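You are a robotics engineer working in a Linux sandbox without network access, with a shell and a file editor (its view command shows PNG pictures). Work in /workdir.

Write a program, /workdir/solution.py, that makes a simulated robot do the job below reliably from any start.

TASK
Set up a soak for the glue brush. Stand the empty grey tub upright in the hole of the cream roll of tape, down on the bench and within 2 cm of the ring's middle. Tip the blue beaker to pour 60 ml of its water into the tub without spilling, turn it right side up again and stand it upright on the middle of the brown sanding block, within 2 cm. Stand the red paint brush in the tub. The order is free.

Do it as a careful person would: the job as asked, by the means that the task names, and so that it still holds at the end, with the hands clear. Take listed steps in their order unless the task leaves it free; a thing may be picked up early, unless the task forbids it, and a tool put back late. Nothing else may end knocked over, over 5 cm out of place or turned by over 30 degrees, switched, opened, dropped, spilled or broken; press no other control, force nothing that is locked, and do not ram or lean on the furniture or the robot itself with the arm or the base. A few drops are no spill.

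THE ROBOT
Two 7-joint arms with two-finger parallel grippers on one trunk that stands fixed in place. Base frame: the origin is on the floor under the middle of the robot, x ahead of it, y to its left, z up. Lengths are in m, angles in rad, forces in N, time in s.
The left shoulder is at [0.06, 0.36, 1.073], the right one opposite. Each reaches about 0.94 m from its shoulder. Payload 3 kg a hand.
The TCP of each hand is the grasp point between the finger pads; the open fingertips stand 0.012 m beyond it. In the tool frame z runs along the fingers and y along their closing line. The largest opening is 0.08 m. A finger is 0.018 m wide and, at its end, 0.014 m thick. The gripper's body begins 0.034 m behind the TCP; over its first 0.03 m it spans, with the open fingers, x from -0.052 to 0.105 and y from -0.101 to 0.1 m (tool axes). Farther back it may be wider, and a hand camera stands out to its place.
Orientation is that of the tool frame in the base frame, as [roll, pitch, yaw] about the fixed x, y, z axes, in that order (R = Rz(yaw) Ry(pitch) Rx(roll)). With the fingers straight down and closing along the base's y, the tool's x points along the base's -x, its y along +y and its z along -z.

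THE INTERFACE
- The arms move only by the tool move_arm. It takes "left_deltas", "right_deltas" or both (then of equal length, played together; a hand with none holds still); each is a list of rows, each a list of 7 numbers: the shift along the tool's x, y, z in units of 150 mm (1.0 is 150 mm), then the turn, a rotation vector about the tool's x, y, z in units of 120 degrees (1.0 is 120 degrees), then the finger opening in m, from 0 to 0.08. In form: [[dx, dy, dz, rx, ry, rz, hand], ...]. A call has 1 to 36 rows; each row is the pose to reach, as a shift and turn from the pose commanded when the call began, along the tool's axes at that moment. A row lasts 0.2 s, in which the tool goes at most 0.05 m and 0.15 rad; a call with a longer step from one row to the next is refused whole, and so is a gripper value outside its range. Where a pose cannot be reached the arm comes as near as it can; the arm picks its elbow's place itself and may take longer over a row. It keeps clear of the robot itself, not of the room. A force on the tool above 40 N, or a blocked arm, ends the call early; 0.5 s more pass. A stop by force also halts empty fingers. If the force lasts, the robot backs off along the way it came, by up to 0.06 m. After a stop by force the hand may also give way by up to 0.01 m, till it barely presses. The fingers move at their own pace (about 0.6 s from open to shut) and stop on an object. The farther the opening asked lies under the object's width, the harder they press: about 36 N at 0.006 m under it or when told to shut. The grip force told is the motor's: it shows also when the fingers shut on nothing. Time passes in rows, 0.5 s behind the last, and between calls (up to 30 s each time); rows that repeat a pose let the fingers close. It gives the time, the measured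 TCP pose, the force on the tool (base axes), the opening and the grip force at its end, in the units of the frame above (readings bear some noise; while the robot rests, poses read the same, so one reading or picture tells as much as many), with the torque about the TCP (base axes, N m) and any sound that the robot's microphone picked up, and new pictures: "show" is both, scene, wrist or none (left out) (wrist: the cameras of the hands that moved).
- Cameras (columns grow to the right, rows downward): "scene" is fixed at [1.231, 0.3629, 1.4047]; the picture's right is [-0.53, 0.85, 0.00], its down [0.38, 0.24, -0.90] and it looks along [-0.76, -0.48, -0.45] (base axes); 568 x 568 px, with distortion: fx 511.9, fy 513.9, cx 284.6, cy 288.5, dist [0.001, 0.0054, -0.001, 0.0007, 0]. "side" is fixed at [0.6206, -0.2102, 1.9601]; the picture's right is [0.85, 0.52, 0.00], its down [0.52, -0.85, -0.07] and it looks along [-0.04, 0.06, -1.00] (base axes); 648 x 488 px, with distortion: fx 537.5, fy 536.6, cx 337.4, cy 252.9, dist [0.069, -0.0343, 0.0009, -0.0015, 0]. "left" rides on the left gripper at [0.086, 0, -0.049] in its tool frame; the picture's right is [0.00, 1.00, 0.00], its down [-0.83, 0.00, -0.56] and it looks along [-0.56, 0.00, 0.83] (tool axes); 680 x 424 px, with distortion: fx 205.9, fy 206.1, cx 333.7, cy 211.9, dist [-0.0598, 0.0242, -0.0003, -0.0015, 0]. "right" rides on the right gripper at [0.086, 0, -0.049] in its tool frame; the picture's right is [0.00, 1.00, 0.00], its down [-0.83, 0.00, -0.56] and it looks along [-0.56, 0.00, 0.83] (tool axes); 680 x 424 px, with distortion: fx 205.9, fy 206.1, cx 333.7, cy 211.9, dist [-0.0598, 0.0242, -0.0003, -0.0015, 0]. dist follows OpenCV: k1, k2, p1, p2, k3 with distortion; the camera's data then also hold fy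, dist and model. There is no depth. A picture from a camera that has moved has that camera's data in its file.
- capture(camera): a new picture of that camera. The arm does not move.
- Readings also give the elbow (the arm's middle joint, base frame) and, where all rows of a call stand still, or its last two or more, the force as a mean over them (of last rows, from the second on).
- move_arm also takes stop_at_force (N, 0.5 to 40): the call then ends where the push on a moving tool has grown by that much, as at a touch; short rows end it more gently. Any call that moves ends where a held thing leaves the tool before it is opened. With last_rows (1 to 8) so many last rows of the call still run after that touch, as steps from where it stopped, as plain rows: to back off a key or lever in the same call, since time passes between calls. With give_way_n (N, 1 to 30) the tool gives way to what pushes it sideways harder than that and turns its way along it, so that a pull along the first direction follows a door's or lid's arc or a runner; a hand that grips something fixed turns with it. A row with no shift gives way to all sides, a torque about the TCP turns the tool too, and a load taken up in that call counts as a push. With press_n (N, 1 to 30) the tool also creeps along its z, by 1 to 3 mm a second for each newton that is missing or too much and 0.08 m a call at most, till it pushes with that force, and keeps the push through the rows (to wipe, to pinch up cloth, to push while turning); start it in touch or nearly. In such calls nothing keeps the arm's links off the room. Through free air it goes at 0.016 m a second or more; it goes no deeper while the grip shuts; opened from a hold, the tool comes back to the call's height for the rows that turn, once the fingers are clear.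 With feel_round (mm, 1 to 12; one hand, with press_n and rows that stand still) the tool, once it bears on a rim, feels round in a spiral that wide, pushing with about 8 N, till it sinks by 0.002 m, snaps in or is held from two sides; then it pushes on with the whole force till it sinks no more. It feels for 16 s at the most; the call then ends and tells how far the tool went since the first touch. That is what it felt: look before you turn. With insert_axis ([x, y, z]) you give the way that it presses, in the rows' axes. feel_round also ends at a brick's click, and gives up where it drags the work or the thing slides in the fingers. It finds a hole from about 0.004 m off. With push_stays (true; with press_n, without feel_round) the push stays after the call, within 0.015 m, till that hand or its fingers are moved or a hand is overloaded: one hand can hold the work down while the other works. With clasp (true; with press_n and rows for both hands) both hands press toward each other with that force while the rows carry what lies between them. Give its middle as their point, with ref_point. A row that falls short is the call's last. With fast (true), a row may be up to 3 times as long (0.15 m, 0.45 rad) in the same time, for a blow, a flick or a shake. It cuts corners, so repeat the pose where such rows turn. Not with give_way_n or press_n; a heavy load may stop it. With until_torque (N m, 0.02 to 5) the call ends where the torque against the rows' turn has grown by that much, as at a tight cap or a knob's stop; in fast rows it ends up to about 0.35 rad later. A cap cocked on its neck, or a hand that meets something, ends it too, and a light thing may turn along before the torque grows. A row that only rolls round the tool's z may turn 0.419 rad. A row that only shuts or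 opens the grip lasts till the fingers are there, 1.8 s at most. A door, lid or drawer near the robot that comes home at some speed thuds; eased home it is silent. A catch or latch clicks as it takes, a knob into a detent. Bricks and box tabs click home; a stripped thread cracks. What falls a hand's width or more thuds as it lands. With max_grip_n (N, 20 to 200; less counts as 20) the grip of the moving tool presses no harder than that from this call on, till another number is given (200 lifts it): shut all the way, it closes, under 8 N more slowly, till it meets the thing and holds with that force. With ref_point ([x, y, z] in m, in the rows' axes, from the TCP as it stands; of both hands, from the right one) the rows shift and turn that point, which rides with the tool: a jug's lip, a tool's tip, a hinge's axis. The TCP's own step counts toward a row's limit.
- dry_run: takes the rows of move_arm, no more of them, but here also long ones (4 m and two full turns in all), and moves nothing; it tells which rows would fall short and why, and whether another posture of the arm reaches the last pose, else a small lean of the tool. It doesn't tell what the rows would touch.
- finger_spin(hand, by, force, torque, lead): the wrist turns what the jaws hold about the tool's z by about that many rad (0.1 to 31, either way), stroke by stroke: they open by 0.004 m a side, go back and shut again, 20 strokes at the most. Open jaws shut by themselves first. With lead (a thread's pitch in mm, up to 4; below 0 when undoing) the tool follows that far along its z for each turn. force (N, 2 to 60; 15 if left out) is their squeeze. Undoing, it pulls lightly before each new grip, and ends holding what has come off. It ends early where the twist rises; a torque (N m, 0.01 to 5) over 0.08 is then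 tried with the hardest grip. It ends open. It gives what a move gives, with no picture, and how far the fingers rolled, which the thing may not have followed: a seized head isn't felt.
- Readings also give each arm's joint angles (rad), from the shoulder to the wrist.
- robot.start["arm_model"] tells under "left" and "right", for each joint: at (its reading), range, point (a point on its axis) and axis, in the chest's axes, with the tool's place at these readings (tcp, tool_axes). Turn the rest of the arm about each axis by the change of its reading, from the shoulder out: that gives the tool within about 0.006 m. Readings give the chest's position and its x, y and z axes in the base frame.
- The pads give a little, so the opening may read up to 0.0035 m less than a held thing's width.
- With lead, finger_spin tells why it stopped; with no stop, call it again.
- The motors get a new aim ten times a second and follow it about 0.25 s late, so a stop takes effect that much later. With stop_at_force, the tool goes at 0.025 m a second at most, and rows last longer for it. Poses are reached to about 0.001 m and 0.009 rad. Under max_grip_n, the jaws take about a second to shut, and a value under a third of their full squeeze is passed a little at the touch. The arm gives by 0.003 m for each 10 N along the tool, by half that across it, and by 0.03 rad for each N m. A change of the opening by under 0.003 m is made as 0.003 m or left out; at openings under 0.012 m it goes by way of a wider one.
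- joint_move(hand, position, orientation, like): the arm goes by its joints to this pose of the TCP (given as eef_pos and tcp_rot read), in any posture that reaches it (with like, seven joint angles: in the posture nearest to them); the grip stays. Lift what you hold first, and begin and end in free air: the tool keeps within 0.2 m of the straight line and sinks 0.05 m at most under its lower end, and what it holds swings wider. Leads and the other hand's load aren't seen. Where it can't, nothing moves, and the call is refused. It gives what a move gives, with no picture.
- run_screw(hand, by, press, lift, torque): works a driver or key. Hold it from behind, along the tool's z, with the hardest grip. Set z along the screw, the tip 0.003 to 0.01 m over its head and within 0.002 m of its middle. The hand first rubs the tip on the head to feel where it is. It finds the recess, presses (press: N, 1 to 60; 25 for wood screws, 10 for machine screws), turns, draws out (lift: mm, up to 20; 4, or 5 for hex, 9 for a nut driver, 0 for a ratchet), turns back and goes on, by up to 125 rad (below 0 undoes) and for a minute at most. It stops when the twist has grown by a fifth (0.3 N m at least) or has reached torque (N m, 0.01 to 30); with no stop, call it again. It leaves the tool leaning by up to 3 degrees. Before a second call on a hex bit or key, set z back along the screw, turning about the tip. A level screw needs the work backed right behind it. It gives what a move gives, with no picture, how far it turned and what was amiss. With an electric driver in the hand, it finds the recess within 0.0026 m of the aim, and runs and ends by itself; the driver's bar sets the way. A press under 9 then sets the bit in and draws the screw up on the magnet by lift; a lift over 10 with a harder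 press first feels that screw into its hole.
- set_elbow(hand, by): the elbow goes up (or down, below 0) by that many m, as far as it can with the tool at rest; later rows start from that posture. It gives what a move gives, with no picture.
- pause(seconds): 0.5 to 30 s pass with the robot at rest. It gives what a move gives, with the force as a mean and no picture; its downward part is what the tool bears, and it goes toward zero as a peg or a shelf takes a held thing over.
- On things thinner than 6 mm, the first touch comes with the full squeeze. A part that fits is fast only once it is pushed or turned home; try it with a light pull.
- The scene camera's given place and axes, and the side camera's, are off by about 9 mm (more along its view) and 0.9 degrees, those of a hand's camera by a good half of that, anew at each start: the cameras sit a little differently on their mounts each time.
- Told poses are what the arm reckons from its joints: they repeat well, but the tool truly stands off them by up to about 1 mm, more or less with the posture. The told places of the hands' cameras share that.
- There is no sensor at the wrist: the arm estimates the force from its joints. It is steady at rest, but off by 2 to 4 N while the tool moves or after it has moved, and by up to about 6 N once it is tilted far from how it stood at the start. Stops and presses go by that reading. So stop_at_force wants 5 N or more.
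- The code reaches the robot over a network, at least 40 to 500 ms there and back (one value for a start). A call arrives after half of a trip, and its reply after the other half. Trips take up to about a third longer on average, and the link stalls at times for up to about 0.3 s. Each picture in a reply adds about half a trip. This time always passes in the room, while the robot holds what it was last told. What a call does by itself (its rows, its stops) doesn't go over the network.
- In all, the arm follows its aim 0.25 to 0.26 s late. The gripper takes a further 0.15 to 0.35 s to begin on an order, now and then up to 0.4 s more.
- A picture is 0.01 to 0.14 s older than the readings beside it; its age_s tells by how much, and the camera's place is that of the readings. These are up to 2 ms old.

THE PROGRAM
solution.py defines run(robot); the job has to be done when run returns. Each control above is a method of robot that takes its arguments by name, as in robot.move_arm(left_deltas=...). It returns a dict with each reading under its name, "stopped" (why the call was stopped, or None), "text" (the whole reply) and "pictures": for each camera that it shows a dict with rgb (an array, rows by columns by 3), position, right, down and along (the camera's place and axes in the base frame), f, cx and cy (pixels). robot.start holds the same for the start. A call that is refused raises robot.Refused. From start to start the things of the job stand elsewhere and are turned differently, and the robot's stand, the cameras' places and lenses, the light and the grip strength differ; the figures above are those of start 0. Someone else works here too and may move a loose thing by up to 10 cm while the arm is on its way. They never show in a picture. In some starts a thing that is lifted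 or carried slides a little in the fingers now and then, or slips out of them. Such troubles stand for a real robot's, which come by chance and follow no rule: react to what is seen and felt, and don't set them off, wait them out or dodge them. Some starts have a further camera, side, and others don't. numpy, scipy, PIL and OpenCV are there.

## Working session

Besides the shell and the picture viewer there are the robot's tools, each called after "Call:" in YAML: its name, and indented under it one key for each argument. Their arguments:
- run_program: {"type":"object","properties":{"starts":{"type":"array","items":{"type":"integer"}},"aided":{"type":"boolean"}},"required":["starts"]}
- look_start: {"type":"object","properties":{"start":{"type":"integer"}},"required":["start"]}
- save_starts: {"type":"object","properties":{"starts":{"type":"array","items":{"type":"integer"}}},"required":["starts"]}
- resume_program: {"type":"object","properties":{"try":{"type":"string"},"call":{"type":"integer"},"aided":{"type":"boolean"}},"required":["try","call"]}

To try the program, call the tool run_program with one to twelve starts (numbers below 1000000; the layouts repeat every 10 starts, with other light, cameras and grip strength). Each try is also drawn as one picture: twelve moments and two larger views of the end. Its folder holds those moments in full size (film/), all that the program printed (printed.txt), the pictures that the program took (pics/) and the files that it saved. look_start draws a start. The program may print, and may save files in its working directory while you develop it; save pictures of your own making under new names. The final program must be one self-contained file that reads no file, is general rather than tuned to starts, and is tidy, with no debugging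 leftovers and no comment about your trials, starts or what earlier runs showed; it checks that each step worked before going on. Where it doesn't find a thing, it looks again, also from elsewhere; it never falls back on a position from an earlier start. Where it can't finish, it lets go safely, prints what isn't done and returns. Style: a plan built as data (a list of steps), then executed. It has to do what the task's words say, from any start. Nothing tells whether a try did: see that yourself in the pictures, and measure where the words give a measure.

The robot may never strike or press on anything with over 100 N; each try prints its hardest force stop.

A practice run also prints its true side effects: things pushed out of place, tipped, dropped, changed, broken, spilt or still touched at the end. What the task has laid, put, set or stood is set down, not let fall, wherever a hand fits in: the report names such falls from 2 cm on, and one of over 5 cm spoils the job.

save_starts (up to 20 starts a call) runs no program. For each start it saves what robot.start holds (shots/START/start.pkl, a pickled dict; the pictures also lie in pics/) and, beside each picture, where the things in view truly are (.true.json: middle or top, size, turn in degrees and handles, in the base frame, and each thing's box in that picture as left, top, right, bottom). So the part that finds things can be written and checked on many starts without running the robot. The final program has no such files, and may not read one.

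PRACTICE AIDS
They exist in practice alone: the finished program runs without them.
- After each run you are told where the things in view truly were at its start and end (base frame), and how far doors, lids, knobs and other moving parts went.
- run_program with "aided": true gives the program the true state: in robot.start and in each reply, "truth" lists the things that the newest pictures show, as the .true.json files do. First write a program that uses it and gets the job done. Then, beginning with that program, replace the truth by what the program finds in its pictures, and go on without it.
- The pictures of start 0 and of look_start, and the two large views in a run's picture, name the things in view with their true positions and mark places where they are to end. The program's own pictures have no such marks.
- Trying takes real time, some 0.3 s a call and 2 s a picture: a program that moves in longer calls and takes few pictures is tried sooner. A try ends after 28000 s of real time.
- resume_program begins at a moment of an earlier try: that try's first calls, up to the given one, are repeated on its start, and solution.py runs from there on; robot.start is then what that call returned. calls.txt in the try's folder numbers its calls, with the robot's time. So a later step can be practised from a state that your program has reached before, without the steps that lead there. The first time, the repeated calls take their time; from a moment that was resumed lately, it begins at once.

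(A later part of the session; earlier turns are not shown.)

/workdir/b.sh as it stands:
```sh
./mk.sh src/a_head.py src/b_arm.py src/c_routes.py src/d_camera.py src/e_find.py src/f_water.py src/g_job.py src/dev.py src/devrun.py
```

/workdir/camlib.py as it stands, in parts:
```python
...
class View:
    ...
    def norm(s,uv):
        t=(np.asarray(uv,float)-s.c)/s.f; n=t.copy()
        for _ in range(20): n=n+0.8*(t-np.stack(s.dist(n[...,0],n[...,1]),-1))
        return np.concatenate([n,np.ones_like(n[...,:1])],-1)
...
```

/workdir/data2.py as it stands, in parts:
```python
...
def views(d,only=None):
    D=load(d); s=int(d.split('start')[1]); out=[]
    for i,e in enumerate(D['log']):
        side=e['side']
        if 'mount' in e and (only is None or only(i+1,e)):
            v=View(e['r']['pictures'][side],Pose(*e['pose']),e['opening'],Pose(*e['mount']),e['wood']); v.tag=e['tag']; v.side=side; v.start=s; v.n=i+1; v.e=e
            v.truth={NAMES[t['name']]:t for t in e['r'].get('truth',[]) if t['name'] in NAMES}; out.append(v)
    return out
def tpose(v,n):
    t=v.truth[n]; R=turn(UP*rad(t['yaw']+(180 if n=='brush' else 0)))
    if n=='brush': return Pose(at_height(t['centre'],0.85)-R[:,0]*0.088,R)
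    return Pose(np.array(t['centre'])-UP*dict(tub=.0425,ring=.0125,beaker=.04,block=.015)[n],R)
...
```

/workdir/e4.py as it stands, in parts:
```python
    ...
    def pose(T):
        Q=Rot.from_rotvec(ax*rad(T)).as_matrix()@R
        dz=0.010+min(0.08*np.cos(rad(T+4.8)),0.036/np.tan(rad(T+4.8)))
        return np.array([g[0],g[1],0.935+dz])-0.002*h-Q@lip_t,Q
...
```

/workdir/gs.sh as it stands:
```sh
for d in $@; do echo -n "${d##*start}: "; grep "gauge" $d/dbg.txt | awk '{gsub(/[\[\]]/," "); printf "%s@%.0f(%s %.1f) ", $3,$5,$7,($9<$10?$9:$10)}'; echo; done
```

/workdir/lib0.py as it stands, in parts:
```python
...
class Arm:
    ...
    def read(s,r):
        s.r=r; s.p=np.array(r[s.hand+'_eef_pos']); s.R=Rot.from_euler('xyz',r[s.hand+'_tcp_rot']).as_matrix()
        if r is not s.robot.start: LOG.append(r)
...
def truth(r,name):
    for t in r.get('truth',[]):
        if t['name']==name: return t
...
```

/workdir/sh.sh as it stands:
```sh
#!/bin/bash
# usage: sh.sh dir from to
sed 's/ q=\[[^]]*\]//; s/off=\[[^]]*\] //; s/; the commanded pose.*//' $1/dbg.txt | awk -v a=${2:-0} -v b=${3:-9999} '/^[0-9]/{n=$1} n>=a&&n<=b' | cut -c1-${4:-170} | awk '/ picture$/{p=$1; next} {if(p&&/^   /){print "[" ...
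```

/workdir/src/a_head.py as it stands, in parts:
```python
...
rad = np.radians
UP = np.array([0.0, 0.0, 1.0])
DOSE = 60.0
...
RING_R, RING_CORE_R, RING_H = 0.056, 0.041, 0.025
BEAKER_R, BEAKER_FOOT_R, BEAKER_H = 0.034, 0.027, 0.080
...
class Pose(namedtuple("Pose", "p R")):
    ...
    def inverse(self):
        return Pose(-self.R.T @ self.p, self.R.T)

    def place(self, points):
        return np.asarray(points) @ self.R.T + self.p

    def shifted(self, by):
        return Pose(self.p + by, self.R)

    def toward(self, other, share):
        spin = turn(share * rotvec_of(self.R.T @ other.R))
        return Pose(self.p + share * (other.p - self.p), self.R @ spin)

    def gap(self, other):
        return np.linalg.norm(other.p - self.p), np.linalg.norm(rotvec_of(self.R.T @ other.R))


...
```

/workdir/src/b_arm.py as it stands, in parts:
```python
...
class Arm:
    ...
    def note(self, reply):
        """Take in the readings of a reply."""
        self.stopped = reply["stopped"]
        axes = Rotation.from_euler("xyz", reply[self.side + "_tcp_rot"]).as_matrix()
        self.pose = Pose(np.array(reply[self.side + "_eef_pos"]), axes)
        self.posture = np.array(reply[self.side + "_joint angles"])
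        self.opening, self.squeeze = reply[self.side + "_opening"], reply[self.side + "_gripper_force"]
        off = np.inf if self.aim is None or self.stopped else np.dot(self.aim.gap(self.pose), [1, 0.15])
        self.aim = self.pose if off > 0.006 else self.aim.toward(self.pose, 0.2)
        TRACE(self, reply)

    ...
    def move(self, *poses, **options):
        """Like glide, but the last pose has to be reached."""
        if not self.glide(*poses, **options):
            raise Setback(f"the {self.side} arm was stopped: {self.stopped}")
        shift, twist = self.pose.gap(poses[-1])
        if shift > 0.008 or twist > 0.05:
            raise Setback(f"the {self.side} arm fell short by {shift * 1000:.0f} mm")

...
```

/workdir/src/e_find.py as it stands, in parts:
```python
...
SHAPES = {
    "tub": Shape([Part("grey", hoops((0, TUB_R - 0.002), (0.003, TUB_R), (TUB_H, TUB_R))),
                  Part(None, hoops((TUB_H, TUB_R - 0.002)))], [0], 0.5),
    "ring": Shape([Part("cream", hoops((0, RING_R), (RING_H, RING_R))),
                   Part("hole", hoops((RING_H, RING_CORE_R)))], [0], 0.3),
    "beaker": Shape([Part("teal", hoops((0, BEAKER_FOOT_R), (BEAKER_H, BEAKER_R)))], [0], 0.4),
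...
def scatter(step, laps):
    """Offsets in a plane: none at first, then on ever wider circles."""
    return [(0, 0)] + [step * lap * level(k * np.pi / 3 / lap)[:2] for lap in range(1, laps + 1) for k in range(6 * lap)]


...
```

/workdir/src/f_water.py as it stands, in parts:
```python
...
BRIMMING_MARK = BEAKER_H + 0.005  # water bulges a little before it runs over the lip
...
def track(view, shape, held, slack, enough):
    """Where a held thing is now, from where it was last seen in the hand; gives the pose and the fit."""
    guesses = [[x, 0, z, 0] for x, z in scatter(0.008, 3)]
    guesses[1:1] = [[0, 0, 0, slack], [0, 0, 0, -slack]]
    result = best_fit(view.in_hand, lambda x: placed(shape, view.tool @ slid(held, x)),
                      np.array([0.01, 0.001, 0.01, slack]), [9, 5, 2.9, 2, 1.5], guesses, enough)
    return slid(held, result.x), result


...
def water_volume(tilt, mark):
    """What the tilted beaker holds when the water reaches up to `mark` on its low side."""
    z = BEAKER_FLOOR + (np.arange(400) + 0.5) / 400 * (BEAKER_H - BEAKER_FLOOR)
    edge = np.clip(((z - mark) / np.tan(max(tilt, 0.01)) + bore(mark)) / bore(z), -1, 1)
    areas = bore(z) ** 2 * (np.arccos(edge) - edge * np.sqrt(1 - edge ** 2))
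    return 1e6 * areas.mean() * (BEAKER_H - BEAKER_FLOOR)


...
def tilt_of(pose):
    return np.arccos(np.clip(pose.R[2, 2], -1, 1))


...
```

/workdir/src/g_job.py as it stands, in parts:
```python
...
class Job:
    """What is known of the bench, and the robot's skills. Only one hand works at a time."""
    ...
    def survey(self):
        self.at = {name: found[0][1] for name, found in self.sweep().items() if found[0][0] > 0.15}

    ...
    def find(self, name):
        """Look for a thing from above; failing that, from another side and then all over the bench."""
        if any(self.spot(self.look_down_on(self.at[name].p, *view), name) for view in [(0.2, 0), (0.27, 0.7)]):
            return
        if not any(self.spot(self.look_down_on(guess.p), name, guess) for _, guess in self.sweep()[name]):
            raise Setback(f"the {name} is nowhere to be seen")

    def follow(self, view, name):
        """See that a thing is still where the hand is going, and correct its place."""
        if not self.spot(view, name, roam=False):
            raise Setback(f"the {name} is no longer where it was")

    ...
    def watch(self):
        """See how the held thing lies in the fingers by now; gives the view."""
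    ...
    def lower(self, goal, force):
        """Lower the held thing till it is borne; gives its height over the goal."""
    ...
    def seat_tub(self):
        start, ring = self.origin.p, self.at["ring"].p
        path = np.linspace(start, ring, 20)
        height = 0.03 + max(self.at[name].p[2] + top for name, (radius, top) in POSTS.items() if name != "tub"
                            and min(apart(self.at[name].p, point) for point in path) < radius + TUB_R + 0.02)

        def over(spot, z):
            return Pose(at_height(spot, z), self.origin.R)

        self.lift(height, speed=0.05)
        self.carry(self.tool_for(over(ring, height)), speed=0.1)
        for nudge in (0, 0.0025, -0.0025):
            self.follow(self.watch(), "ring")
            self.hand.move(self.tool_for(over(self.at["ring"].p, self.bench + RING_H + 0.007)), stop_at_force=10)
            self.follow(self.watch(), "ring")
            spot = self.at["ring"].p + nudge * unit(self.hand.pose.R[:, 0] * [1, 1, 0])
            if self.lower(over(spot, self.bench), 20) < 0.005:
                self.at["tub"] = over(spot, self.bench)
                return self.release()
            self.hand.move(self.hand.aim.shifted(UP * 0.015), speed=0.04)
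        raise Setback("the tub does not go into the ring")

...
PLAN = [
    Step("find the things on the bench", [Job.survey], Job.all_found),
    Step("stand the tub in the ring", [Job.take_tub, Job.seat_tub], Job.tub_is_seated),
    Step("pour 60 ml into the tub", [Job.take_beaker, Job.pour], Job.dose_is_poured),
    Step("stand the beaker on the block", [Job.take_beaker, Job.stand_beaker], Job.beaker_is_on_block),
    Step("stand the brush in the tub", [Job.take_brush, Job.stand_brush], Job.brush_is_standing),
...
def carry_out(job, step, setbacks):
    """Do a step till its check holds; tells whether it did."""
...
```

View /workdir/v/a.png

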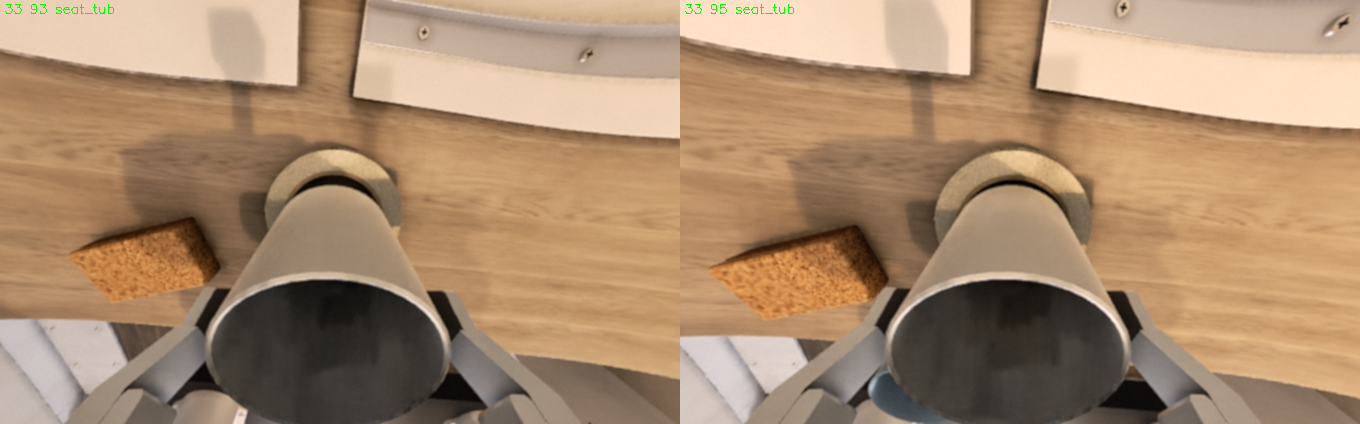

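```bash
cd /workdir && python3 - <<'E'
def edit(path,*pairs):
    s=open(path).read()
    for a,b in pairs:
        assert s.count(a)==1,(path,s.count(a),a)
        s=s.replace(a,b)
    open(path,'w').write(s)
edit('src/b_arm.py',('''        off = np.inf if self.aim is None or self.stopped else np.dot(self.aim.gap(self.pose), [1, 0.15])
        self.aim = self.pose if off > 0.006 else self.aim.toward(self.pose, 0.2)
''','''        if self.aim is None or self.stopped:
            self.aim = self.pose
        elif np.linalg.norm(reply[self.side + "_ft_force"]) < 8:
            astray = np.dot(self.aim.gap(self.pose), [1, 0.15]) > 0.006
            self.aim = self.aim.toward(self.pose, 1 if astray else 0.2)
'''))
edit('src/f_water.py',("scatter(0.008, 3)","scatter(0.008, 4)"))
edit('src/g_job.py',("height = 0.03 + max(","height = 0.035 + max("),
('''            if self.lower(over(spot, self.bench), 20) < 0.005:
''','''            left = self.lower(over(spot, self.bench), 20)
            if 0.004 < left < RING_H - 0.007:
                self.watch()
                spot = self.at["tub"].p
                left = self.lower(over(spot, self.bench), 20)
            if left < 0.005:
'''),
("self.hand.move(self.hand.aim.shifted(UP * 0.015), speed=0.04)","self.hand.move(self.hand.pose.shifted(UP * (RING_H + 0.012 - left)), speed=0.04)"))
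E
cat > src/x_dose.py <<'E'
def job(robot):
    j=Job(robot); j.survey(); j.find('ring'); j.at['tub']=j.at['ring']
    j.find=lambda n: None if n=='tub' else Job.find(j,n)
    j.follow=lambda v,n: None if n=='tub' else Job.follow(j,v,n)
    for step in PLAN[2:4]: carry_out(j,step,(Setback,robot.Refused))
    print(f"V0 {DOSE+j.keep:.1f} poured {DOSE + j.keep - j.water:.1f} ml.")
E
./mk.sh src/a_head.py src/b_arm.py src/c_routes.py src/d_camera.py src/e_find.py src/f_water.py src/g_job.py src/x_dose.py src/dev.py src/devrun.py
```

```text
built 1441 lines
```

Call:
run_program:
  starts: [20,22,27,30,32,34,38,39]
  aided: true

```text
start 20: the program ran to its end; ended at 156 s after 75 calls; force stops 0; side effects: spilled 70 ml or g; something was spilt; picture: runs/016_start20/film.png
truly, at the start (base frame, m): glue tub middle [0.594, -0.304, 0.893], turned 177.0 degrees; workbench top top [0.952, -0.05, 0.85], turned -180.0 degrees; water beaker middle [0.763, 0.109, 0.89], turned -119.0 degrees; sanding block middle [0.619, 0.197, 0.865], turned 156.0 degrees; paint brush middle [0.732, -0.461, 0.857], turned -128.0 degrees; masking tape middle [0.749, -0.042, 0.862], turned -180.0 degrees
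truly, at the end (base frame, m): glue tub middle [0.594, -0.304, 0.893], turned 177.0 degrees; workbench top top [0.952, -0.05, 0.85], turned -180.0 degrees; water beaker middle [0.618, 0.196, 0.92], turned -105.0 degrees; sanding block middle [0.619, 0.197, 0.865], turned 156.0 degrees; paint brush middle [0.732, -0.461, 0.857], turned -128.0 degrees; masking tape middle [0.749, -0.042, 0.862], turned -180.0 degrees; runner screw middle [0.872, 0.06, 0.86], turned -91.0 degrees; left bench drawer middle [0.756, 0.23, 0.729], slid to 0.0 (shut 0.0, open 0.38); cam bolt middle [0.924, 0.16, 0.874], turned -89.0 degrees; bolted drawer front middle [0.917, 0.295, 0.856], turned -89.0 degrees; drawer runner middle [0.871, -0.05, 0.867], turned -91.0 degrees; runner screw middle [0.87, -0.05, 0.86], turned -91.0 degrees; runner side panel middle [0.89, -0.05, 0.856], turned -91.0 degrees; cam bolt middle [0.92, 0.431, 0.874], turned -89.0 degrees
truly, parts that move: left bench drawer slides from 0 (shut) to 380 (open) mm: 0 at the start, 0 to 0 on the way, 0 at the end; drawer box right wheel turns from 0 (shut) to 360 (open) degrees: 0 at the start, 0 to 0 on the way, 0 at the end; side panel runner roller turns from 0 (shut) to 360 (open) degrees: 0 at the start, 0 to 0 on the way, 0 at the end; clutch collar turns from 0 (shut) to 315 (open) degrees: 315 at the start, 315 to 315 on the way, 315 at the end; screwdriver bit turns from 0 (shut) to 360 (open) degrees: 0 at the start, 0 to 0 on the way, 0 at the end; right bench drawer slides from 0 (shut) to 380 (open) mm: 0 at the start, 0 to 0 on the way, 0 at the end; screwdriver trigger slides from 0 (shut) to 7 (open) mm: -0 at the start, -0 to -0 on the way, -0 at the end; direction switch slides from 0 (shut) to 12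 (open) mm: 0 at the start, 0 to 0 on the way, 0 at the end
V0 102.1 poured 70.3 ml.

start 22: the program ran to its end; ended at 133 s after 73 calls; force stops 0; side effects: spilled 60 ml or g; something was spilt; picture: runs/016_start22/film.png
truly, at the start (base frame, m): glue tub middle [0.72, -0.164, 0.893], turned 66.0 degrees; workbench top top [1.002, 0.0, 0.85], turned -180.0 degrees; water beaker middle [0.721, 0.095, 0.89], turned 94.0 degrees; sanding block middle [0.753, 0.368, 0.865], turned 165.0 degrees; paint brush middle [0.683, -0.342, 0.857], turned -176.0 degrees; masking tape middle [0.663, -0.015, 0.862], turned -180.0 degrees
truly, at the end (base frame, m): glue tub middle [0.72, -0.164, 0.893], turned 66.0 degrees; workbench top top [1.002, 0.0, 0.85], turned -180.0 degrees; water beaker middle [0.751, 0.367, 0.92], turned 115.0 degrees; sanding block middle [0.753, 0.368, 0.865], turned 165.0 degrees; paint brush middle [0.683, -0.342, 0.857], turned -176.0 degrees; bolted drawer front middle [0.967, 0.345, 0.856], turned -89.0 degrees; cam bolt middle [0.97, 0.481, 0.874], turned -89.0 degrees; cam bolt middle [0.974, 0.21, 0.874], turned -89.0 degrees; drawer box right wheel middle [0.969, 0.542, 0.864], turned to 0.0 degrees (shut 0.0, open 360.0); left bench drawer middle [0.806, 0.28, 0.729], slid to 0.0 (shut 0.0, open 0.38); cross-head screwdriver middle [1.085, 0.34, 0.863], turned 93.0 degrees; frontless drawer box middle [0.989, 0.69, 1.0], turned -90.0 degrees; masking tape middle [0.663, -0.015, 0.862], turned 180.0 degrees; drawer runner middle [0.921, 0.0, 0.867], turned -91.0 degrees
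truly, parts that move: left bench drawer slides from 0 (shut) to 380 (open) mm: 0 at the start, 0 to 0 on the way, 0 at the end; drawer box right wheel turns from 0 (shut) to 360 (open) degrees: 0 at the start, 0 to 0 on the way, 0 at the end; right cam lock turns from 0 (shut) to 185 (open) degrees: 0 at the start, 0 to 0 on the way, 0 at the end; side panel runner roller turns from 0 (shut) to 360 (open) degrees: 0 at the start, 0 to 0 on the way, 0 at the end; right bench drawer slides from 0 (shut) to 380 (open) mm: 0 at the start, 0 to 0 on the way, 0 at the end; clutch collar turns from 0 (shut) to 315 (open) degrees: 315 at the start, 315 to 315 on the way, 315 at the end; screwdriver bit turns from 0 (shut) to 360 (open) degrees: 0 at the start, 0 to 0 on the way, 0 at the end; direction switch slides from 0 (shut) to 12 (open) mm: 0 at the start, 0 to 0 on the way, 0 at the end
V0 93.5 poured 59.0 ml.

start 27: the program ran to its end; ended at 173 s after 81 calls; force stops 0; side effects: spilled 65 ml or g; something was spilt; picture: runs/016_start27/film.png
truly, at the start (base frame, m): glue tub middle [0.63, -0.183, 0.893], turned -88.0 degrees; workbench top top [0.902, 0.0, 0.85], turned -180.0 degrees; water beaker middle [0.542, 0.224, 0.89], turned -121.0 degrees; sanding block middle [0.567, 0.37, 0.865], turned 165.0 degrees; paint brush middle [0.609, -0.356, 0.857], turned 102.0 degrees; masking tape middle [0.678, -0.066, 0.862], turned -180.0 degrees; runner screw middle [0.822, 0.11, 0.86], turned -91.0 degrees; drawer knob middle [0.867, -0.335, 0.871], turned -89.0 degrees
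truly, at the end (base frame, m): glue tub middle [0.63, -0.183, 0.893], turned -88.0 degrees; workbench top top [0.902, 0.0, 0.85], turned -180.0 degrees; water beaker middle [0.567, 0.368, 0.92], turned -115.0 degrees; sanding block middle [0.567, 0.37, 0.865], turned 165.0 degrees; paint brush middle [0.609, -0.356, 0.857], turned 102.0 degrees; bolted drawer front middle [0.867, 0.345, 0.856], turned -89.0 degrees; left bench drawer middle [0.706, 0.28, 0.729], slid to 0.0 (shut 0.0, open 0.38); cam bolt middle [0.87, 0.481, 0.874], turned -89.0 degrees; cam bolt middle [0.874, 0.21, 0.874], turned -89.0 degrees; drawer box right wheel middle [0.869, 0.542, 0.864], turned to 0.0 degrees (shut 0.0, open 360.0); right cam lock middle [0.919, 0.553, 1.118], turned to 0.0 degrees (shut 0.0, open 185.0); runner screw middle [0.822, 0.11, 0.86], turned -91.0 degrees; inspection sticker middle [0.823, -0.435, 0.862], turned -83.0 degrees
truly, parts that move: right cam lock turns from 0 (shut) to 185 (open) degrees: 0 at the start, 0 to 0 on the way, 0 at the end; left bench drawer slides from 0 (shut) to 380 (open) mm: 0 at the start, 0 to 0 on the way, 0 at the end; drawer box right wheel turns from 0 (shut) to 360 (open) degrees: 0 at the start, 0 to 0 on the way, 0 at the end; side panel runner roller turns from 0 (shut) to 360 (open) degrees: 0 at the start, 0 to 0 on the way, 0 at the end; clutch collar turns from 0 (shut) to 315 (open) degrees: 315 at the start, 315 to 315 on the way, 315 at the end; screwdriver bit turns from 0 (shut) to 360 (open) degrees: 0 at the start, 0 to 0 on the way, 0 at the end; direction switch slides from 0 (shut) to 12 (open) mm: 0 at the start, 0 to 0 on the way, 0 at the end; right bench drawer slides from 0 (shut) to 380 (open) mm: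 0 at the start, 0 to 0 on the way, 0 at the end
V0 99.9 poured 63.4 ml.

start 30: the program ran to its end; ended at 143 s after 71 calls; force stops 0; side effects: spilled 60 ml or g; something was spilt; picture: runs/016_start30/film.png
truly, at the start (base frame, m): glue tub middle [0.594, -0.304, 0.893], turned 177.0 degrees; workbench top top [0.952, -0.05, 0.85], turned -180.0 degrees; water beaker middle [0.763, 0.109, 0.89], turned -119.0 degrees; sanding block middle [0.619, 0.197, 0.865], turned 156.0 degrees; paint brush middle [0.732, -0.461, 0.857], turned -128.0 degrees
truly, at the end (base frame, m): glue tub middle [0.594, -0.304, 0.893], turned 177.0 degrees; workbench top top [0.952, -0.05, 0.85], turned -180.0 degrees; water beaker middle [0.616, 0.195, 0.92], turned -104.0 degrees; sanding block middle [0.619, 0.197, 0.865], turned 156.0 degrees; paint brush middle [0.732, -0.461, 0.857], turned -128.0 degrees; masking tape middle [0.749, -0.042, 0.862], turned 180.0 degrees; left bench drawer middle [0.756, 0.23, 0.729], slid to 0.0 (shut 0.0, open 0.38); cam bolt middle [0.924, 0.16, 0.874], turned -89.0 degrees; bolted drawer front middle [0.917, 0.295, 0.856], turned -89.0 degrees; drawer runner middle [0.871, -0.05, 0.867], turned -91.0 degrees; runner side panel middle [0.89, -0.05, 0.856], turned -91.0 degrees; cam bolt middle [0.92, 0.431, 0.874], turned -89.0 degrees
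truly, parts that move: right cam lock turns from 0 (shut) to 185 (open) degrees: 0 at the start, 0 to 0 on the way, 0 at the end; left bench drawer slides from 0 (shut) to 380 (open) mm: 0 at the start, 0 to 0 on the way, 0 at the end; drawer box right wheel turns from 0 (shut) to 360 (open) degrees: 0 at the start, 0 to 0 on the way, 0 at the end; side panel runner roller turns from 0 (shut) to 360 (open) degrees: 0 at the start, 0 to 0 on the way, 0 at the end; clutch collar turns from 0 (shut) to 315 (open) degrees: 315 at the start, 315 to 315 on the way, 315 at the end; screwdriver bit turns from 0 (shut) to 360 (open) degrees: 0 at the start, 0 to 0 on the way, 0 at the end; screwdriver trigger slides from 0 (shut) to 7 (open) mm: -0 at the start, -0 to -0 on the way, -0 at the end; right bench drawer slides from 0 (shut) to 380 (open) mm: 0 at the start, 0 to 0 on the way, 0 at the end
V0 87.2 poured 60.0 ml.

start 32: the program ran to its end; ended at 139 s after 71 calls; force stops 0; side effects: spilled 64 ml or g; something was spilt; picture: runs/016_start32/film.png
truly, at the start (base frame, m): glue tub middle [0.72, -0.164, 0.893], turned 66.0 degrees; workbench top top [1.002, 0.0, 0.85], turned 180.0 degrees; water beaker middle [0.721, 0.095, 0.89], turned 94.0 degrees; sanding block middle [0.753, 0.368, 0.865], turned 165.0 degrees; paint brush middle [0.683, -0.342, 0.857], turned -176.0 degrees; masking tape middle [0.663, -0.015, 0.862], turned 180.0 degrees
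truly, at the end (base frame, m): glue tub middle [0.72, -0.164, 0.893], turned 66.0 degrees; workbench top top [1.002, 0.0, 0.85], turned 180.0 degrees; water beaker middle [0.75, 0.367, 0.92], turned 115.0 degrees; sanding block middle [0.753, 0.368, 0.865], turned 165.0 degrees; paint brush middle [0.683, -0.342, 0.857], turned -176.0 degrees; bolted drawer front middle [0.967, 0.345, 0.856], turned -89.0 degrees; cam bolt middle [0.97, 0.48, 0.874], turned -89.0 degrees; drawer box right wheel middle [0.969, 0.542, 0.864], turned to 0.0 degrees (shut 0.0, open 360.0); left bench drawer middle [0.806, 0.28, 0.729], slid to 0.0 (shut 0.0, open 0.38); cross-head screwdriver middle [1.085, 0.34, 0.863], turned 93.0 degrees; frontless drawer box middle [0.99, 0.69, 1.0], turned -90.0 degrees; masking tape middle [0.663, -0.015, 0.862], turned 180.0 degrees; drawer runner middle [0.921, 0.0, 0.867], turned -91.0 degrees
truly, parts that move: left bench drawer slides from 0 (shut) to 380 (open) mm: 0 at the start, 0 to 0 on the way, 0 at the end; drawer box right wheel turns from 0 (shut) to 360 (open) degrees: 0 at the start, 0 to 0 on the way, 0 at the end; right cam lock turns from 0 (shut) to 185 (open) degrees: 0 at the start, 0 to 0 on the way, 0 at the end; side panel runner roller turns from 0 (shut) to 360 (open) degrees: 0 at the start, 0 to 0 on the way, 0 at the end; right bench drawer slides from 0 (shut) to 380 (open) mm: 0 at the start, 0 to 0 on the way, 0 at the end; screwdriver trigger slides from 0 (shut) to 7 (open) mm: -0 at the start, -0 to -0 on the way, -0 at the end; clutch collar turns from 0 (shut) to 315 (open) degrees: 315 at the start, 315 to 315 on the way, 315 at the end; direction switch slides from 0 (shut) to 12 (open) mm: 0 at the start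, 0 to 0 on the way, 0 at the end
V0 81.4 poured 60.6 ml.

start 34: the program ran to its end; ended at 126 s after 69 calls; force stops 0; side effects: spilled 66 ml or g; something was spilt; picture: runs/016_start34/film.png
truly, at the start (base frame, m): glue tub middle [0.694, -0.231, 0.893], turned 87.0 degrees; workbench top top [0.902, 0.0, 0.85], turned 180.0 degrees; water beaker middle [0.69, 0.104, 0.89], turned 179.0 degrees; sanding block middle [0.596, 0.343, 0.865], turned -21.0 degrees; paint brush middle [0.638, -0.538, 0.857], turned 94.0 degrees; masking tape middle [0.553, 0.117, 0.862], turned 180.0 degrees; cam bolt middle [0.874, 0.209, 0.874], turned -89.0 degrees; drawer runner middle [0.821, 0.0, 0.867], turned -91.0 degrees; direction switch middle [1.033, 0.124, 1.044], slid to 0.0 (shut 0.0, open 0.012); runner side panel middle [0.84, 0.0, 0.856], turned -91.0 degrees; clutch collar middle [1.022, 0.05, 1.018], turned to 315.0 degrees (shut 0.0, open 315.0); screwdriver bit middle [1.018, 0.02, 1.018], turned to 0.0 degrees (shut 0.0, open 360.0); cordless screwdriver middle [1.032, 0.121, 0.967], turned -98.0 degrees; screwdriver trigger middle [1.029, 0.095, 0.976], slid to -0.0 (shut 0.0, open 0.007); bolted drawer front middle [0.867, 0.345, 0.856], turned -89.0 degrees
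truly, at the end (base frame, m): glue tub middle [0.694, -0.231, 0.893], turned 87.0 degrees; workbench top top [0.902, 0.0, 0.85], turned 180.0 degrees; water beaker middle [0.595, 0.343, 0.92], turned -140.0 degrees; sanding block middle [0.596, 0.343, 0.865], turned -21.0 degrees; paint brush middle [0.638, -0.538, 0.857], turned 94.0 degrees; masking tape middle [0.553, 0.117, 0.862], turned 180.0 degrees; bolted drawer front middle [0.867, 0.345, 0.856], turned -89.0 degrees; left bench drawer middle [0.706, 0.28, 0.729], slid to 0.0 (shut 0.0, open 0.38); cam bolt middle [0.87, 0.48, 0.874], turned -89.0 degrees; cam bolt middle [0.874, 0.209, 0.874], turned -89.0 degrees; drawer box right wheel middle [0.869, 0.542, 0.864], turned to 0.0 degrees (shut 0.0, open 360.0); right cam lock middle [0.919, 0.553, 1.118], turned to 0.0 degrees (shut 0.0, open 185.0); cross-head screwdriver middle [0.985, 0.34, 0.863], turned 93.0 degrees; inspection sticker middle [0.823, -0.436, 0.862], turned -83.0 degrees; drawer runner middle [0.821, 0.0, 0.867], turned -91.0 degrees
truly, parts that move: direction switch slides from 0 (shut) to 12 (open) mm: 0 at the start, 0 to 0 on the way, 0 at the end; clutch collar turns from 0 (shut) to 315 (open) degrees: 315 at the start, 315 to 315 on the way, 315 at the end; screwdriver bit turns from 0 (shut) to 360 (open) degrees: 0 at the start, 0 to 0 on the way, 0 at the end; screwdriver trigger slides from 0 (shut) to 7 (open) mm: -0 at the start, -0 to -0 on the way, -0 at the end; right cam lock turns from 0 (shut) to 185 (open) degrees: 0 at the start, 0 to 0 on the way, 0 at the end; left bench drawer slides from 0 (shut) to 380 (open) mm: 0 at the start, 0 to 0 on the way, 0 at the end; drawer box right wheel turns from 0 (shut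) to 360 (open) degrees: 0 at the start, 0 to 0 on the way, 0 at the end; side panel runner roller turns from 0 (shut) to 360 (open) degrees: 0 at the start, 0 to 0 on the way, 0 at the end
V0 82.1 poured 62.0 ml.

start 38: the program ran to its end; ended at 143 s after 71 calls; force stops 0; side effects: spilled 67 ml or g; something was spilt; picture: runs/016_start38/film.png
truly, at the start (base frame, m): glue tub middle [0.742, -0.163, 0.893], turned 143.0 degrees; workbench top top [0.952, 0.0, 0.85], turned -180.0 degrees; water beaker middle [0.752, 0.145, 0.89], turned -100.0 degrees; sanding block middle [0.655, 0.365, 0.865], turned 26.0 degrees; paint brush middle [0.72, -0.337, 0.857], turned -112.0 degrees
truly, at the end (base frame, m): glue tub middle [0.742, -0.163, 0.893], turned 143.0 degrees; workbench top top [0.952, 0.0, 0.85], turned -180.0 degrees; water beaker middle [0.654, 0.364, 0.92], turned -65.0 degrees; sanding block middle [0.655, 0.365, 0.865], turned 26.0 degrees; paint brush middle [0.72, -0.337, 0.857], turned -112.0 degrees; bolted drawer front middle [0.917, 0.345, 0.856], turned -89.0 degrees; cam bolt middle [0.92, 0.481, 0.874], turned -89.0 degrees; left bench drawer middle [0.756, 0.28, 0.729], slid to 0.0 (shut 0.0, open 0.38); cam bolt middle [0.924, 0.21, 0.874], turned -89.0 degrees; drawer box right wheel middle [0.919, 0.542, 0.864], turned to 0.0 degrees (shut 0.0, open 360.0); right cam lock middle [0.969, 0.553, 1.118], turned to 0.0 degrees (shut 0.0, open 185.0); cross-head screwdriver middle [1.035, 0.34, 0.863], turned 93.0 degrees; masking tape middle [0.73, -0.015, 0.862], turned 180.0 degrees; frontless drawer box middle [0.939, 0.69, 1.0], turned -90.0 degrees
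truly, parts that move: left bench drawer slides from 0 (shut) to 380 (open) mm: 0 at the start, 0 to 0 on the way, 0 at the end; right cam lock turns from 0 (shut) to 185 (open) degrees: 0 at the start, 0 to 0 on the way, 0 at the end; drawer box right wheel turns from 0 (shut) to 360 (open) degrees: 0 at the start, 0 to 0 on the way, 0 at the end; direction switch slides from 0 (shut) to 12 (open) mm: 0 at the start, 0 to 0 on the way, 0 at the end; side panel runner roller turns from 0 (shut) to 360 (open) degrees: 0 at the start, 0 to 0 on the way, 0 at the end; screwdriver bit turns from 0 (shut) to 360 (open) degrees: 0 at the start, 0 to 0 on the way, 0 at the end; clutch collar turns from 0 (shut) to 315 (open) degrees: 315 at the start, 315 to 315 on the way, 315 at the end; screwdriver trigger slides from 0 (shut) to 7 (open) mm: -0 at the start, -0 to -0 on the way, -0 at the end
V0 92.7 poured 63.6 ml.

start 39: the program ran to its end; ended at 150 s after 71 calls; force stops 0; side effects: spilled 62 ml or g; something was spilt; picture: runs/016_start39/film.png
truly, at the start (base frame, m): glue tub middle [0.796, -0.156, 0.893], turned -160.0 degrees; workbench top top [1.002, 0.05, 0.85], turned -180.0 degrees; water beaker middle [0.74, 0.307, 0.89], turned -84.0 degrees; sanding block middle [0.809, 0.442, 0.865], turned 111.0 degrees; paint brush middle [0.66, -0.394, 0.857], turned 82.0 degrees; masking tape middle [0.7, -0.02, 0.862], turned -180.0 degrees
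truly, at the end (base frame, m): glue tub middle [0.796, -0.156, 0.893], turned -160.0 degrees; workbench top top [1.002, 0.05, 0.85], turned -180.0 degrees; water beaker middle [0.805, 0.443, 0.92], turned -53.0 degrees; sanding block middle [0.809, 0.442, 0.865], turned 111.0 degrees; paint brush middle [0.66, -0.394, 0.857], turned 82.0 degrees; cam bolt middle [0.97, 0.531, 0.874], turned -89.0 degrees; bolted drawer front middle [0.967, 0.395, 0.856], turned -89.0 degrees; drawer box right wheel middle [0.969, 0.592, 0.864], turned to 0.0 degrees (shut 0.0, open 360.0); cam bolt middle [0.974, 0.26, 0.874], turned -89.0 degrees; left bench drawer middle [0.806, 0.33, 0.729], slid to 0.0 (shut 0.0, open 0.38); cross-head screwdriver middle [1.085, 0.39, 0.863], turned 93.0 degrees; frontless drawer box middle [0.989, 0.74, 1.0], turned -90.0 degrees; rubber mallet middle [1.127, 0.73, 0.879], turned -90.0 degrees; direction switch middle [1.133, 0.174, 1.044], slid to 0.0 (shut 0.0, open 0.012); cordless screwdriver middle [1.132, 0.171, 0.967], turned -98.0 degrees
truly, parts that move: left bench drawer slides from 0 (shut) to 380 (open) mm: 0 at the start, 0 to 0 on the way, 0 at the end; drawer box right wheel turns from 0 (shut) to 360 (open) degrees: 0 at the start, 0 to 0 on the way, 0 at the end; right cam lock turns from 0 (shut) to 185 (open) degrees: 0 at the start, 0 to 0 on the way, 0 at the end; direction switch slides from 0 (shut) to 12 (open) mm: 0 at the start, 0 to 0 on the way, 0 at the end; side panel runner roller turns from 0 (shut) to 360 (open) degrees: 0 at the start, 0 to 0 on the way, 0 at the end; right bench drawer slides from 0 (shut) to 380 (open) mm: 0 at the start, 0 to 0 on the way, 0 at the end; screwdriver bit turns from 0 (shut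) to 360 (open) degrees: 0 at the start, 0 to 0 on the way, 0 at the end; clutch collar turns from 0 (shut) to 315 (open) degrees: 315 at the start, 315 to 315 on the way, 315 at the end
V0 94.6 poured 60.0 ml.
```

```bash
cd /workdir && bash gs.sh runs/016_*; ./sh.sh runs/016_start20 38 60 | sed 's/ o=.*F=/ F=/'; python3 - <<'E'
exec(open('src/a_head.py').read()); exec(open('src/d_camera.py').read()); exec(open('src/e_find.py').read()); exec(open('src/f_water.py').read())
print([(t,round(water_volume(rad(t),BRIMMING_MARK),1)) for t in range(46,78,2)])
E
```

```text
20: 100.3@1(1.4 0.5) 102.1@3(3.6 0.4) 94.1@52(11.9 0.4) 84.3@59(8.4 0.2) 91.1@11(12.2 0.4) 31.7@70(0.7 0.5) 34.7@3(3.4 0.3) 29.5@2(2.4 0.3) 
22: 93.1@0(0.5 0.5) 93.5@1(0.6 0.5) 92.4@50(6.5 0.4) 59.9@61(7.4 0.5) 40.5@67(0.1 0.5) 35.4@69(0.1 0.6) 34.5@70(0.3 0.6) 38.2@1(0.4 0.4) 36.8@1(0.5 0.4) 
27: 97.3@0(0.5 0.4) 99.9@0(0.3 0.4) 89.8@55(13.1 0.3) 93.3@59(7.1 0.1) 91.4@12(12.2 0.5) 36.6@69(3.3 0.4) 34.7@1(1.0 0.3) 34.6@0(0.7 0.5) 
30: 85.9@0(0.1 0.3) 87.2@1(0.8 0.4) 75.5@53(10.7 0.3) 55.7@62(10.1 0.3) 36.1@68(0.7 0.5) 27.3@70(0.3 0.5) 32.9@1(1.9 0.2) 27.8@0(0.5 0.3) 
32: 82.2@0(0.2 0.4) 81.4@0(0.1 0.4) 83.3@51(3.7 0.3) 30.1@70(1.1 0.5) 23.7@73(0.0 0.5) 20.9@74(0.1 0.5) 20.6@0(0.3 0.2) 18.2@0(0.5 0.3) 
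34: 83.5@0(0.7 0.6) 82.1@1(0.5 0.5) 81.4@50(3.2 0.4) 31.6@70(0.5 0.6) 26.2@73(0.4 0.6) 20.1@75(0.1 0.5) 18.1@1(1.1 0.4) 16.4@0(0.7 0.3) 
38: 93.0@0(0.7 0.5) 92.7@0(0.4 0.5) 89.5@51(7.4 0.2) 43.7@66(1.0 0.5) 35.3@69(0.2 0.6) 29.1@70(0.3 0.6) 27.5@0(0.2 0.3) 27.7@0(0.1 0.4) 
39: 96.3@0(0.7 0.4) 94.6@0(0.1 0.5) 91.9@50(7.5 0.3) 61.4@60(7.5 0.3) 41.9@66(0.1 0.5) 34.5@68(0.2 0.5) 29.2@1(0.8 0.2) 33.0@0(0.4 0.5) 
38 take_beaker l t=64.6 [0.7633 0.1147 0.9145] F=[-0.4, 2.7, -0.9] []
[39]   watch beaker [-52.6  -2.1  35.9] turn 0.0 support 0.77
40 take_beaker l t=69.4 [0.7632 0.1141 1.0249] F=[-0.2, 2.4, -2.8] []
[41]   watch beaker [-52.4  -1.8  36. ] turn 0.0 support 0.79
[42]   watch beaker [-52.5  -1.9  35.9] turn 0.0 support 0.78
   gauge V 100.3 tilt 0.7 turn 1.4 evidence [0.52 0.45]
43 pour l t=73.0 [ 0.7661 -0.0053  1.0222] F=[-0.2, 2.4, -2.6] []
44 pour l t=74.6 [ 0.7662 -0.0052  1.0224] F=[-0.2, 2.5, -2.6] []
[45]   watch beaker [-47.4  -0.5  33.9] turn 0.0 support 0.90
   gauge V 102.1 tilt 3.0 turn 3.6 evidence [0.54 0.44]
46 pour l t=79.6 [7.678e-01 7.000e-04 9.989e-01] F=[-0.3, 0.2, -3.6] []
[47]   watch beaker [-45.3  -1.5  37.4] turn 0.0 support 0.91
[48]   watch beaker [-45.3  -1.5  37.4] turn 0.0 support 0.91
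   gauge V 94.1 tilt 52.2 turn 11.9 evidence [0.56 0.39]
49 pour l t=85.6 [ 0.7648 -0.0066  0.9873] F=[-0.3, 0.9, -2.1] []
[50]   watch beaker [-50.6  -5.5  27.2] turn 0.0 support 0.84
   gauge V 84.3 tilt 58.9 turn 8.4 evidence [0.39 0.17]
51 pour l t=94.3 [ 0.7656 -0.0053  1.0169] F=[-0.4, 2.0, -3.1] []
52 pour l t=100.1 [ 0.7656 -0.0053  1.0169] F=[-0.4, 2.1, -3.0] []
53 pour l t=101.6 [ 0.7656 -0.0053  1.0169] F=[-0.4, 2.1, -3.0] []
[54]   watch beaker [-49.7  -5.8  26.5] turn 0.0 support 0.87
   gauge V 91.1 tilt 10.6 turn 12.2 evidence [0.48 0.4 ]
55 pour l t=110.4 [7.6940e-01 7.0000e-04 1.0114e+00] F=[-2.2, 1.4, -2.5] []
56 pour l t=118.2 [ 0.7643 -0.008   0.9892] F=[-0.8, 0.3, -2.6] []
57 pour l t=121.4 [ 0.7634 -0.0092  0.9884] F=[-1.3, 0.3, -2.3] []
[58]   watch beaker [-46.2  -1.8  38.3] turn 0.0 support 0.89
   gauge V 31.7 tilt 69.9 turn 0.7 evidence [0.5 0.6]
59 pour l t=127.2 [ 0.7664 -0.0045  1.0197] F=[0.0, 2.5, -0.8] []
60 stand_beaker l t=131.8 [ 0.7665 -0.0045  1.0197] F=[0.0, 2.4, -0.8] []
[(46, np.float64(114.5)), (48, np.float64(108.6)), (50, np.float64(102.4)), (52, np.float64(95.7)), (54, np.float64(88.6)), (56, np.float64(81.0)), (58, np.float64(73.2)), (60, np.float64(65.5)), (62, np.float64(58.0)), (64, np.float64(50.7)), (66, np.float64(43.8)), (68, np.float64(37.2)), (70, np.float64(31.0)), (72, np.float64(25.1)), (74, np.float64(19.7)), (76, np.float64(14.7))]
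```

```bash
cd /workdir && cat > k6.py <<'E'
from data2 import *
allm=[]
for d in sorted(glob.glob('runs/01[3456]_*')):
    V=views(d,lambda n,e:e['tag'] in('take_beaker','pour','stand_beaker') and .055<e['opening']<.07)
    out=[];held=None
    for v in V:
        if 'beaker' not in v.truth: continue
        if v.truth['beaker']['centre'][2]<.8915: held=v.tool.inverse()@tpose(v,'beaker'); ref=None; out.append('|')
        h,r=track(v,SHAPES['beaker'],held,.001,.7); m=h.place(UP*BEAKER_H)
        if ref is None: ref=m
        dm=(m-ref)@held.R; ax=held.R[:,2]; along=(m-ref)@ax; lat=np.linalg.norm((m-ref)-along*ax)
        tilt=np.degrees(tilt_of(v.tool@h)); out.append(f"{tilt:.0f}:{lat*1000:.1f}/{along*1000:.1f}"); held=h
    print(d[5:8],d[-2:],' '.join(out))
E
python3 k6.py
```

```text
013 20 | 0:0.0/0.0 0:0.5/0.5 1:0.6/-0.4 42:0.8/-0.3 42:0.8/-0.3 60:0.7/-0.1 66:0.3/0.0 69:0.7/-0.1 2:0.5/1.5 4:1.9/3.1 4:1.7/1.6
014 21 | 0:0.0/0.0 | 0:0.0/0.0 0:0.3/0.1 0:0.9/-0.2 47:0.7/-0.7 47:0.7/-0.7 65:1.1/-1.0 71:1.0/-1.5 73:0.8/-1.3 1:0.8/0.1 1:0.5/-0.9 1:0.3/0.2
014 22 | 0:0.0/0.0 0:0.5/-0.2 0:0.5/-0.1 45:0.8/-0.9 45:0.8/-1.0 63:0.8/-1.1 69:0.5/-1.5 70:0.3/-1.5 1:0.3/-0.1 1:0.8/-0.5 1:0.8/-0.8
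014 23 | 0:0.0/0.0 0:0.2/-0.2 0:0.8/-0.4 48:1.0/0.2 48:0.9/0.2 65:1.1/-0.0 71:1.4/0.1 74:1.5/-0.1 1:1.2/-1.3 1:0.3/-0.1 1:0.3/-0.4
014 24 
014 25 | 0:0.0/0.0 0:0.4/0.2 0:0.3/-0.5 47:0.3/-0.2 47:0.3/-0.2 70:0.7/-0.7 73:0.8/-0.8 1:0.2/1.7 2:1.0/1.4 2:1.2/1.5
014 26 | 0:0.0/0.0 0:0.5/-0.4 0:0.7/-0.6 47:0.7/-1.1 47:0.7/-1.0 65:0.8/-1.5 70:1.0/-2.0 71:0.5/-2.0 1:0.5/-0.5 1:0.7/-0.6 1:1.3/2.8
014 27 | 0:0.0/0.0 0:0.6/0.3 1:0.3/0.3 44:0.9/0.4 44:0.9/0.4 59:0.8/0.1 65:0.8/0.1 68:0.7/-0.1 68:0.7/-0.1 1:0.2/0.4 1:1.4/0.7 1:1.5/0.8
014 28 | 0:0.0/0.0 0:0.4/0.5 0:1.2/2.8 47:0.9/3.6 47:0.9/3.7 70:0.6/3.3 72:0.6/3.0 2:1.2/2.7 2:0.6/3.2 2:0.5/6.3
014 29 | 0:0.0/0.0 | 0:0.0/0.0 0:0.1/-0.3 1:0.7/0.2 44:1.0/0.5 44:1.0/0.5 61:1.1/0.4 67:1.0/0.4 69:1.4/0.4 1:0.6/-0.0 0:0.5/-0.5 0:0.4/-0.1
015 30 | 0:0.0/0.0 0:0.7/0.3 0:0.7/0.3 0:0.6/-0.2 47:0.2/0.6 47:0.1/0.6 64:0.2/0.6 70:0.1/0.4 72:0.0/0.4 1:0.6/0.1 1:0.3/0.4 1:0.1/-0.1
015 31 | 0:0.0/0.0 | 0:0.0/0.0 0:1.0/0.4 0:1.0/0.4 1:1.3/0.0 48:1.5/1.0 48:1.6/1.2 67:1.4/0.6 72:1.9/0.5 74:1.9/0.8 2:1.6/0.1 2:0.5/-0.3 2:0.7/0.4
015 32 | 0:0.0/0.0 0:0.5/-0.2 0:0.5/-0.2 0:0.4/-0.2 48:0.2/-1.2 48:0.2/-1.2 67:0.2/-1.3 73:0.4/-1.4 74:0.2/-1.3 75:0.2/-1.7 1:0.6/-0.3 1:0.5/-1.4 1:1.2/-0.8
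015 33 | 0:0.0/0.0 0:0.3/-0.1 0:0.2/-0.1 0:0.8/-0.1 46:1.5/0.0 46:1.5/0.0 64:1.9/-0.1 70:1.8/-0.1 72:1.7/-0.1 1:1.0/0.0 1:0.2/-0.3 1:0.2/-0.1
015 34 | 0:0.0/0.0 0:0.3/-0.4 0:0.3/-0.5 1:0.3/0.4 48:0.7/-0.9 48:0.7/-0.9 71:0.9/-1.5 75:0.5/-1.8 75:0.7/-1.6 1:0.4/-0.1 1:1.5/0.2 1:0.8/-0.2
015 35 | 0:0.0/0.0 0:0.3/-0.2 0:0.3/-0.2 0:0.4/-0.4 46:0.4/-0.6 46:0.3/-0.6 63:0.5/-1.1 69:0.3/-1.3 71:0.4/-1.5 71:0.4/-1.3 1:0.1/-0.5 1:0.7/-0.3 1:0.6/0.0
015 36 | 0:0.0/0.0 0:0.1/-0.1 0:0.1/-0.1 0:0.5/0.0 44:0.6/0.9 44:0.6/0.9 62:0.4/0.8 68:0.5/0.6 70:0.5/0.6 1:0.5/0.0 1:0.2/0.0 1:0.2/0.4
015 37 | 0:0.0/0.0 0:0.5/0.6 0:0.5/0.5 0:0.4/0.3 48:0.7/0.8 48:0.7/0.8 67:0.3/0.8 73:0.2/1.1 74:0.4/0.8 75:0.8/0.9 1:0.4/0.2 2:0.2/0.4 2:0.5/0.1
015 38 | 0:0.0/0.0 0:0.3/-0.1 0:0.3/-0.2 1:1.1/-0.5 44:1.2/-0.8 44:1.2/-0.8 67:1.3/-1.6 69:1.1/-1.5 1:1.1/-0.5 1:0.6/-0.2 1:0.4/-0.7
015 39 | 0:0.0/0.0 0:0.4/0.1 0:0.4/0.1 0:0.9/0.2 45:0.7/0.7 45:0.7/0.7 62:0.4/0.3 68:0.4/0.1 70:0.2/0.1 1:1.1/0.4 1:0.7/-0.5 1:0.2/0.3
015 42 | 0:0.0/0.0 0:0.4/-0.2 0:0.3/-0.3 0:1.4/-0.1 48:1.1/-1.2 48:1.1/-1.2 72:0.6/-2.1 74:0.9/-2.2 75:0.8/-2.4 1:1.2/-0.2 0:1.0/3.4 0:1.6/3.3
015 47 | 0:0.0/0.0 0:0.3/0.2 0:0.3/0.2 0:1.4/-0.7 46:2.7/0.6 46:2.7/0.6 61:2.7/0.2 67:2.7/0.5 70:2.8/0.6 71:2.7/0.5 0:1.2/-0.3 0:2.7/5.6 0:2.8/5.2
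016 20 | 0:0.0/0.0 0:0.3/0.1 0:0.2/0.1 1:1.2/5.4 45:1.6/5.5 45:1.7/5.5 57:1.4/5.0 7:1.0/5.8 74:1.1/4.3 5:1.2/7.3 8:3.3/9.7 8:2.4/9.0
016 22 | 0:0.0/0.0 0:0.7/-0.1 0:0.6/-0.1 0:0.9/0.4 45:1.1/-0.6 45:1.0/-0.6 62:1.0/-1.0 68:0.9/-1.3 70:1.1/-1.1 70:0.8/-1.0 1:0.7/0.1 1:0.4/-0.1 1:0.3/-0.3
016 27 | 0:0.0/0.0 0:0.2/0.3 0:0.2/0.3 0:0.6/-0.1 43:0.6/-0.1 43:0.6/-0.1 53:0.5/0.1 12:0.8/-0.9 71:0.9/2.5 2:0.5/2.7 3:0.5/3.2 3:0.4/3.2
016 30 | 0:0.0/0.0 0:0.7/0.2 0:0.7/0.2 0:0.7/-0.2 47:0.5/0.5 47:0.5/0.5 63:0.2/0.5 69:0.2/0.4 72:0.2/0.2 1:0.9/0.3 1:0.4/0.6 1:0.3/-0.2
016 32 | 0:0.0/0.0 0:0.2/-0.4 0:0.1/-0.4 0:0.6/-0.0 48:0.5/-0.9 48:0.4/-0.8 71:0.5/-1.2 74:0.7/-0.9 75:0.9/-1.0 1:0.6/0.2 1:0.7/-0.2 1:0.7/-0.4
016 34 | 0:0.0/0.0 0:0.3/-0.1 0:0.4/-0.1 0:0.3/0.8 47:0.7/-0.1 47:0.7/-0.1 71:0.7/-0.9 74:0.8/-0.9 75:0.7/-1.6 1:0.6/0.4 0:1.3/0.7 0:1.0/0.2
016 38 | 0:0.0/0.0 0:0.2/0.1 0:0.2/0.0 1:0.7/0.3 45:0.9/-0.7 45:0.9/-0.7 67:0.9/-0.9 70:0.7/-1.4 71:1.0/-1.6 1:0.8/-0.6 1:0.7/-0.0 1:0.6/-0.4
016 39 | 0:0.0/0.0 0:0.4/-0.3 0:0.3/-0.3 1:0.8/-0.1 44:0.7/0.6 44:0.7/0.6 61:0.8/0.6 67:1.0/0.4 69:1.1/0.5 1:0.4/0.2 1:1.3/-0.2 1:0.8/0.3
```

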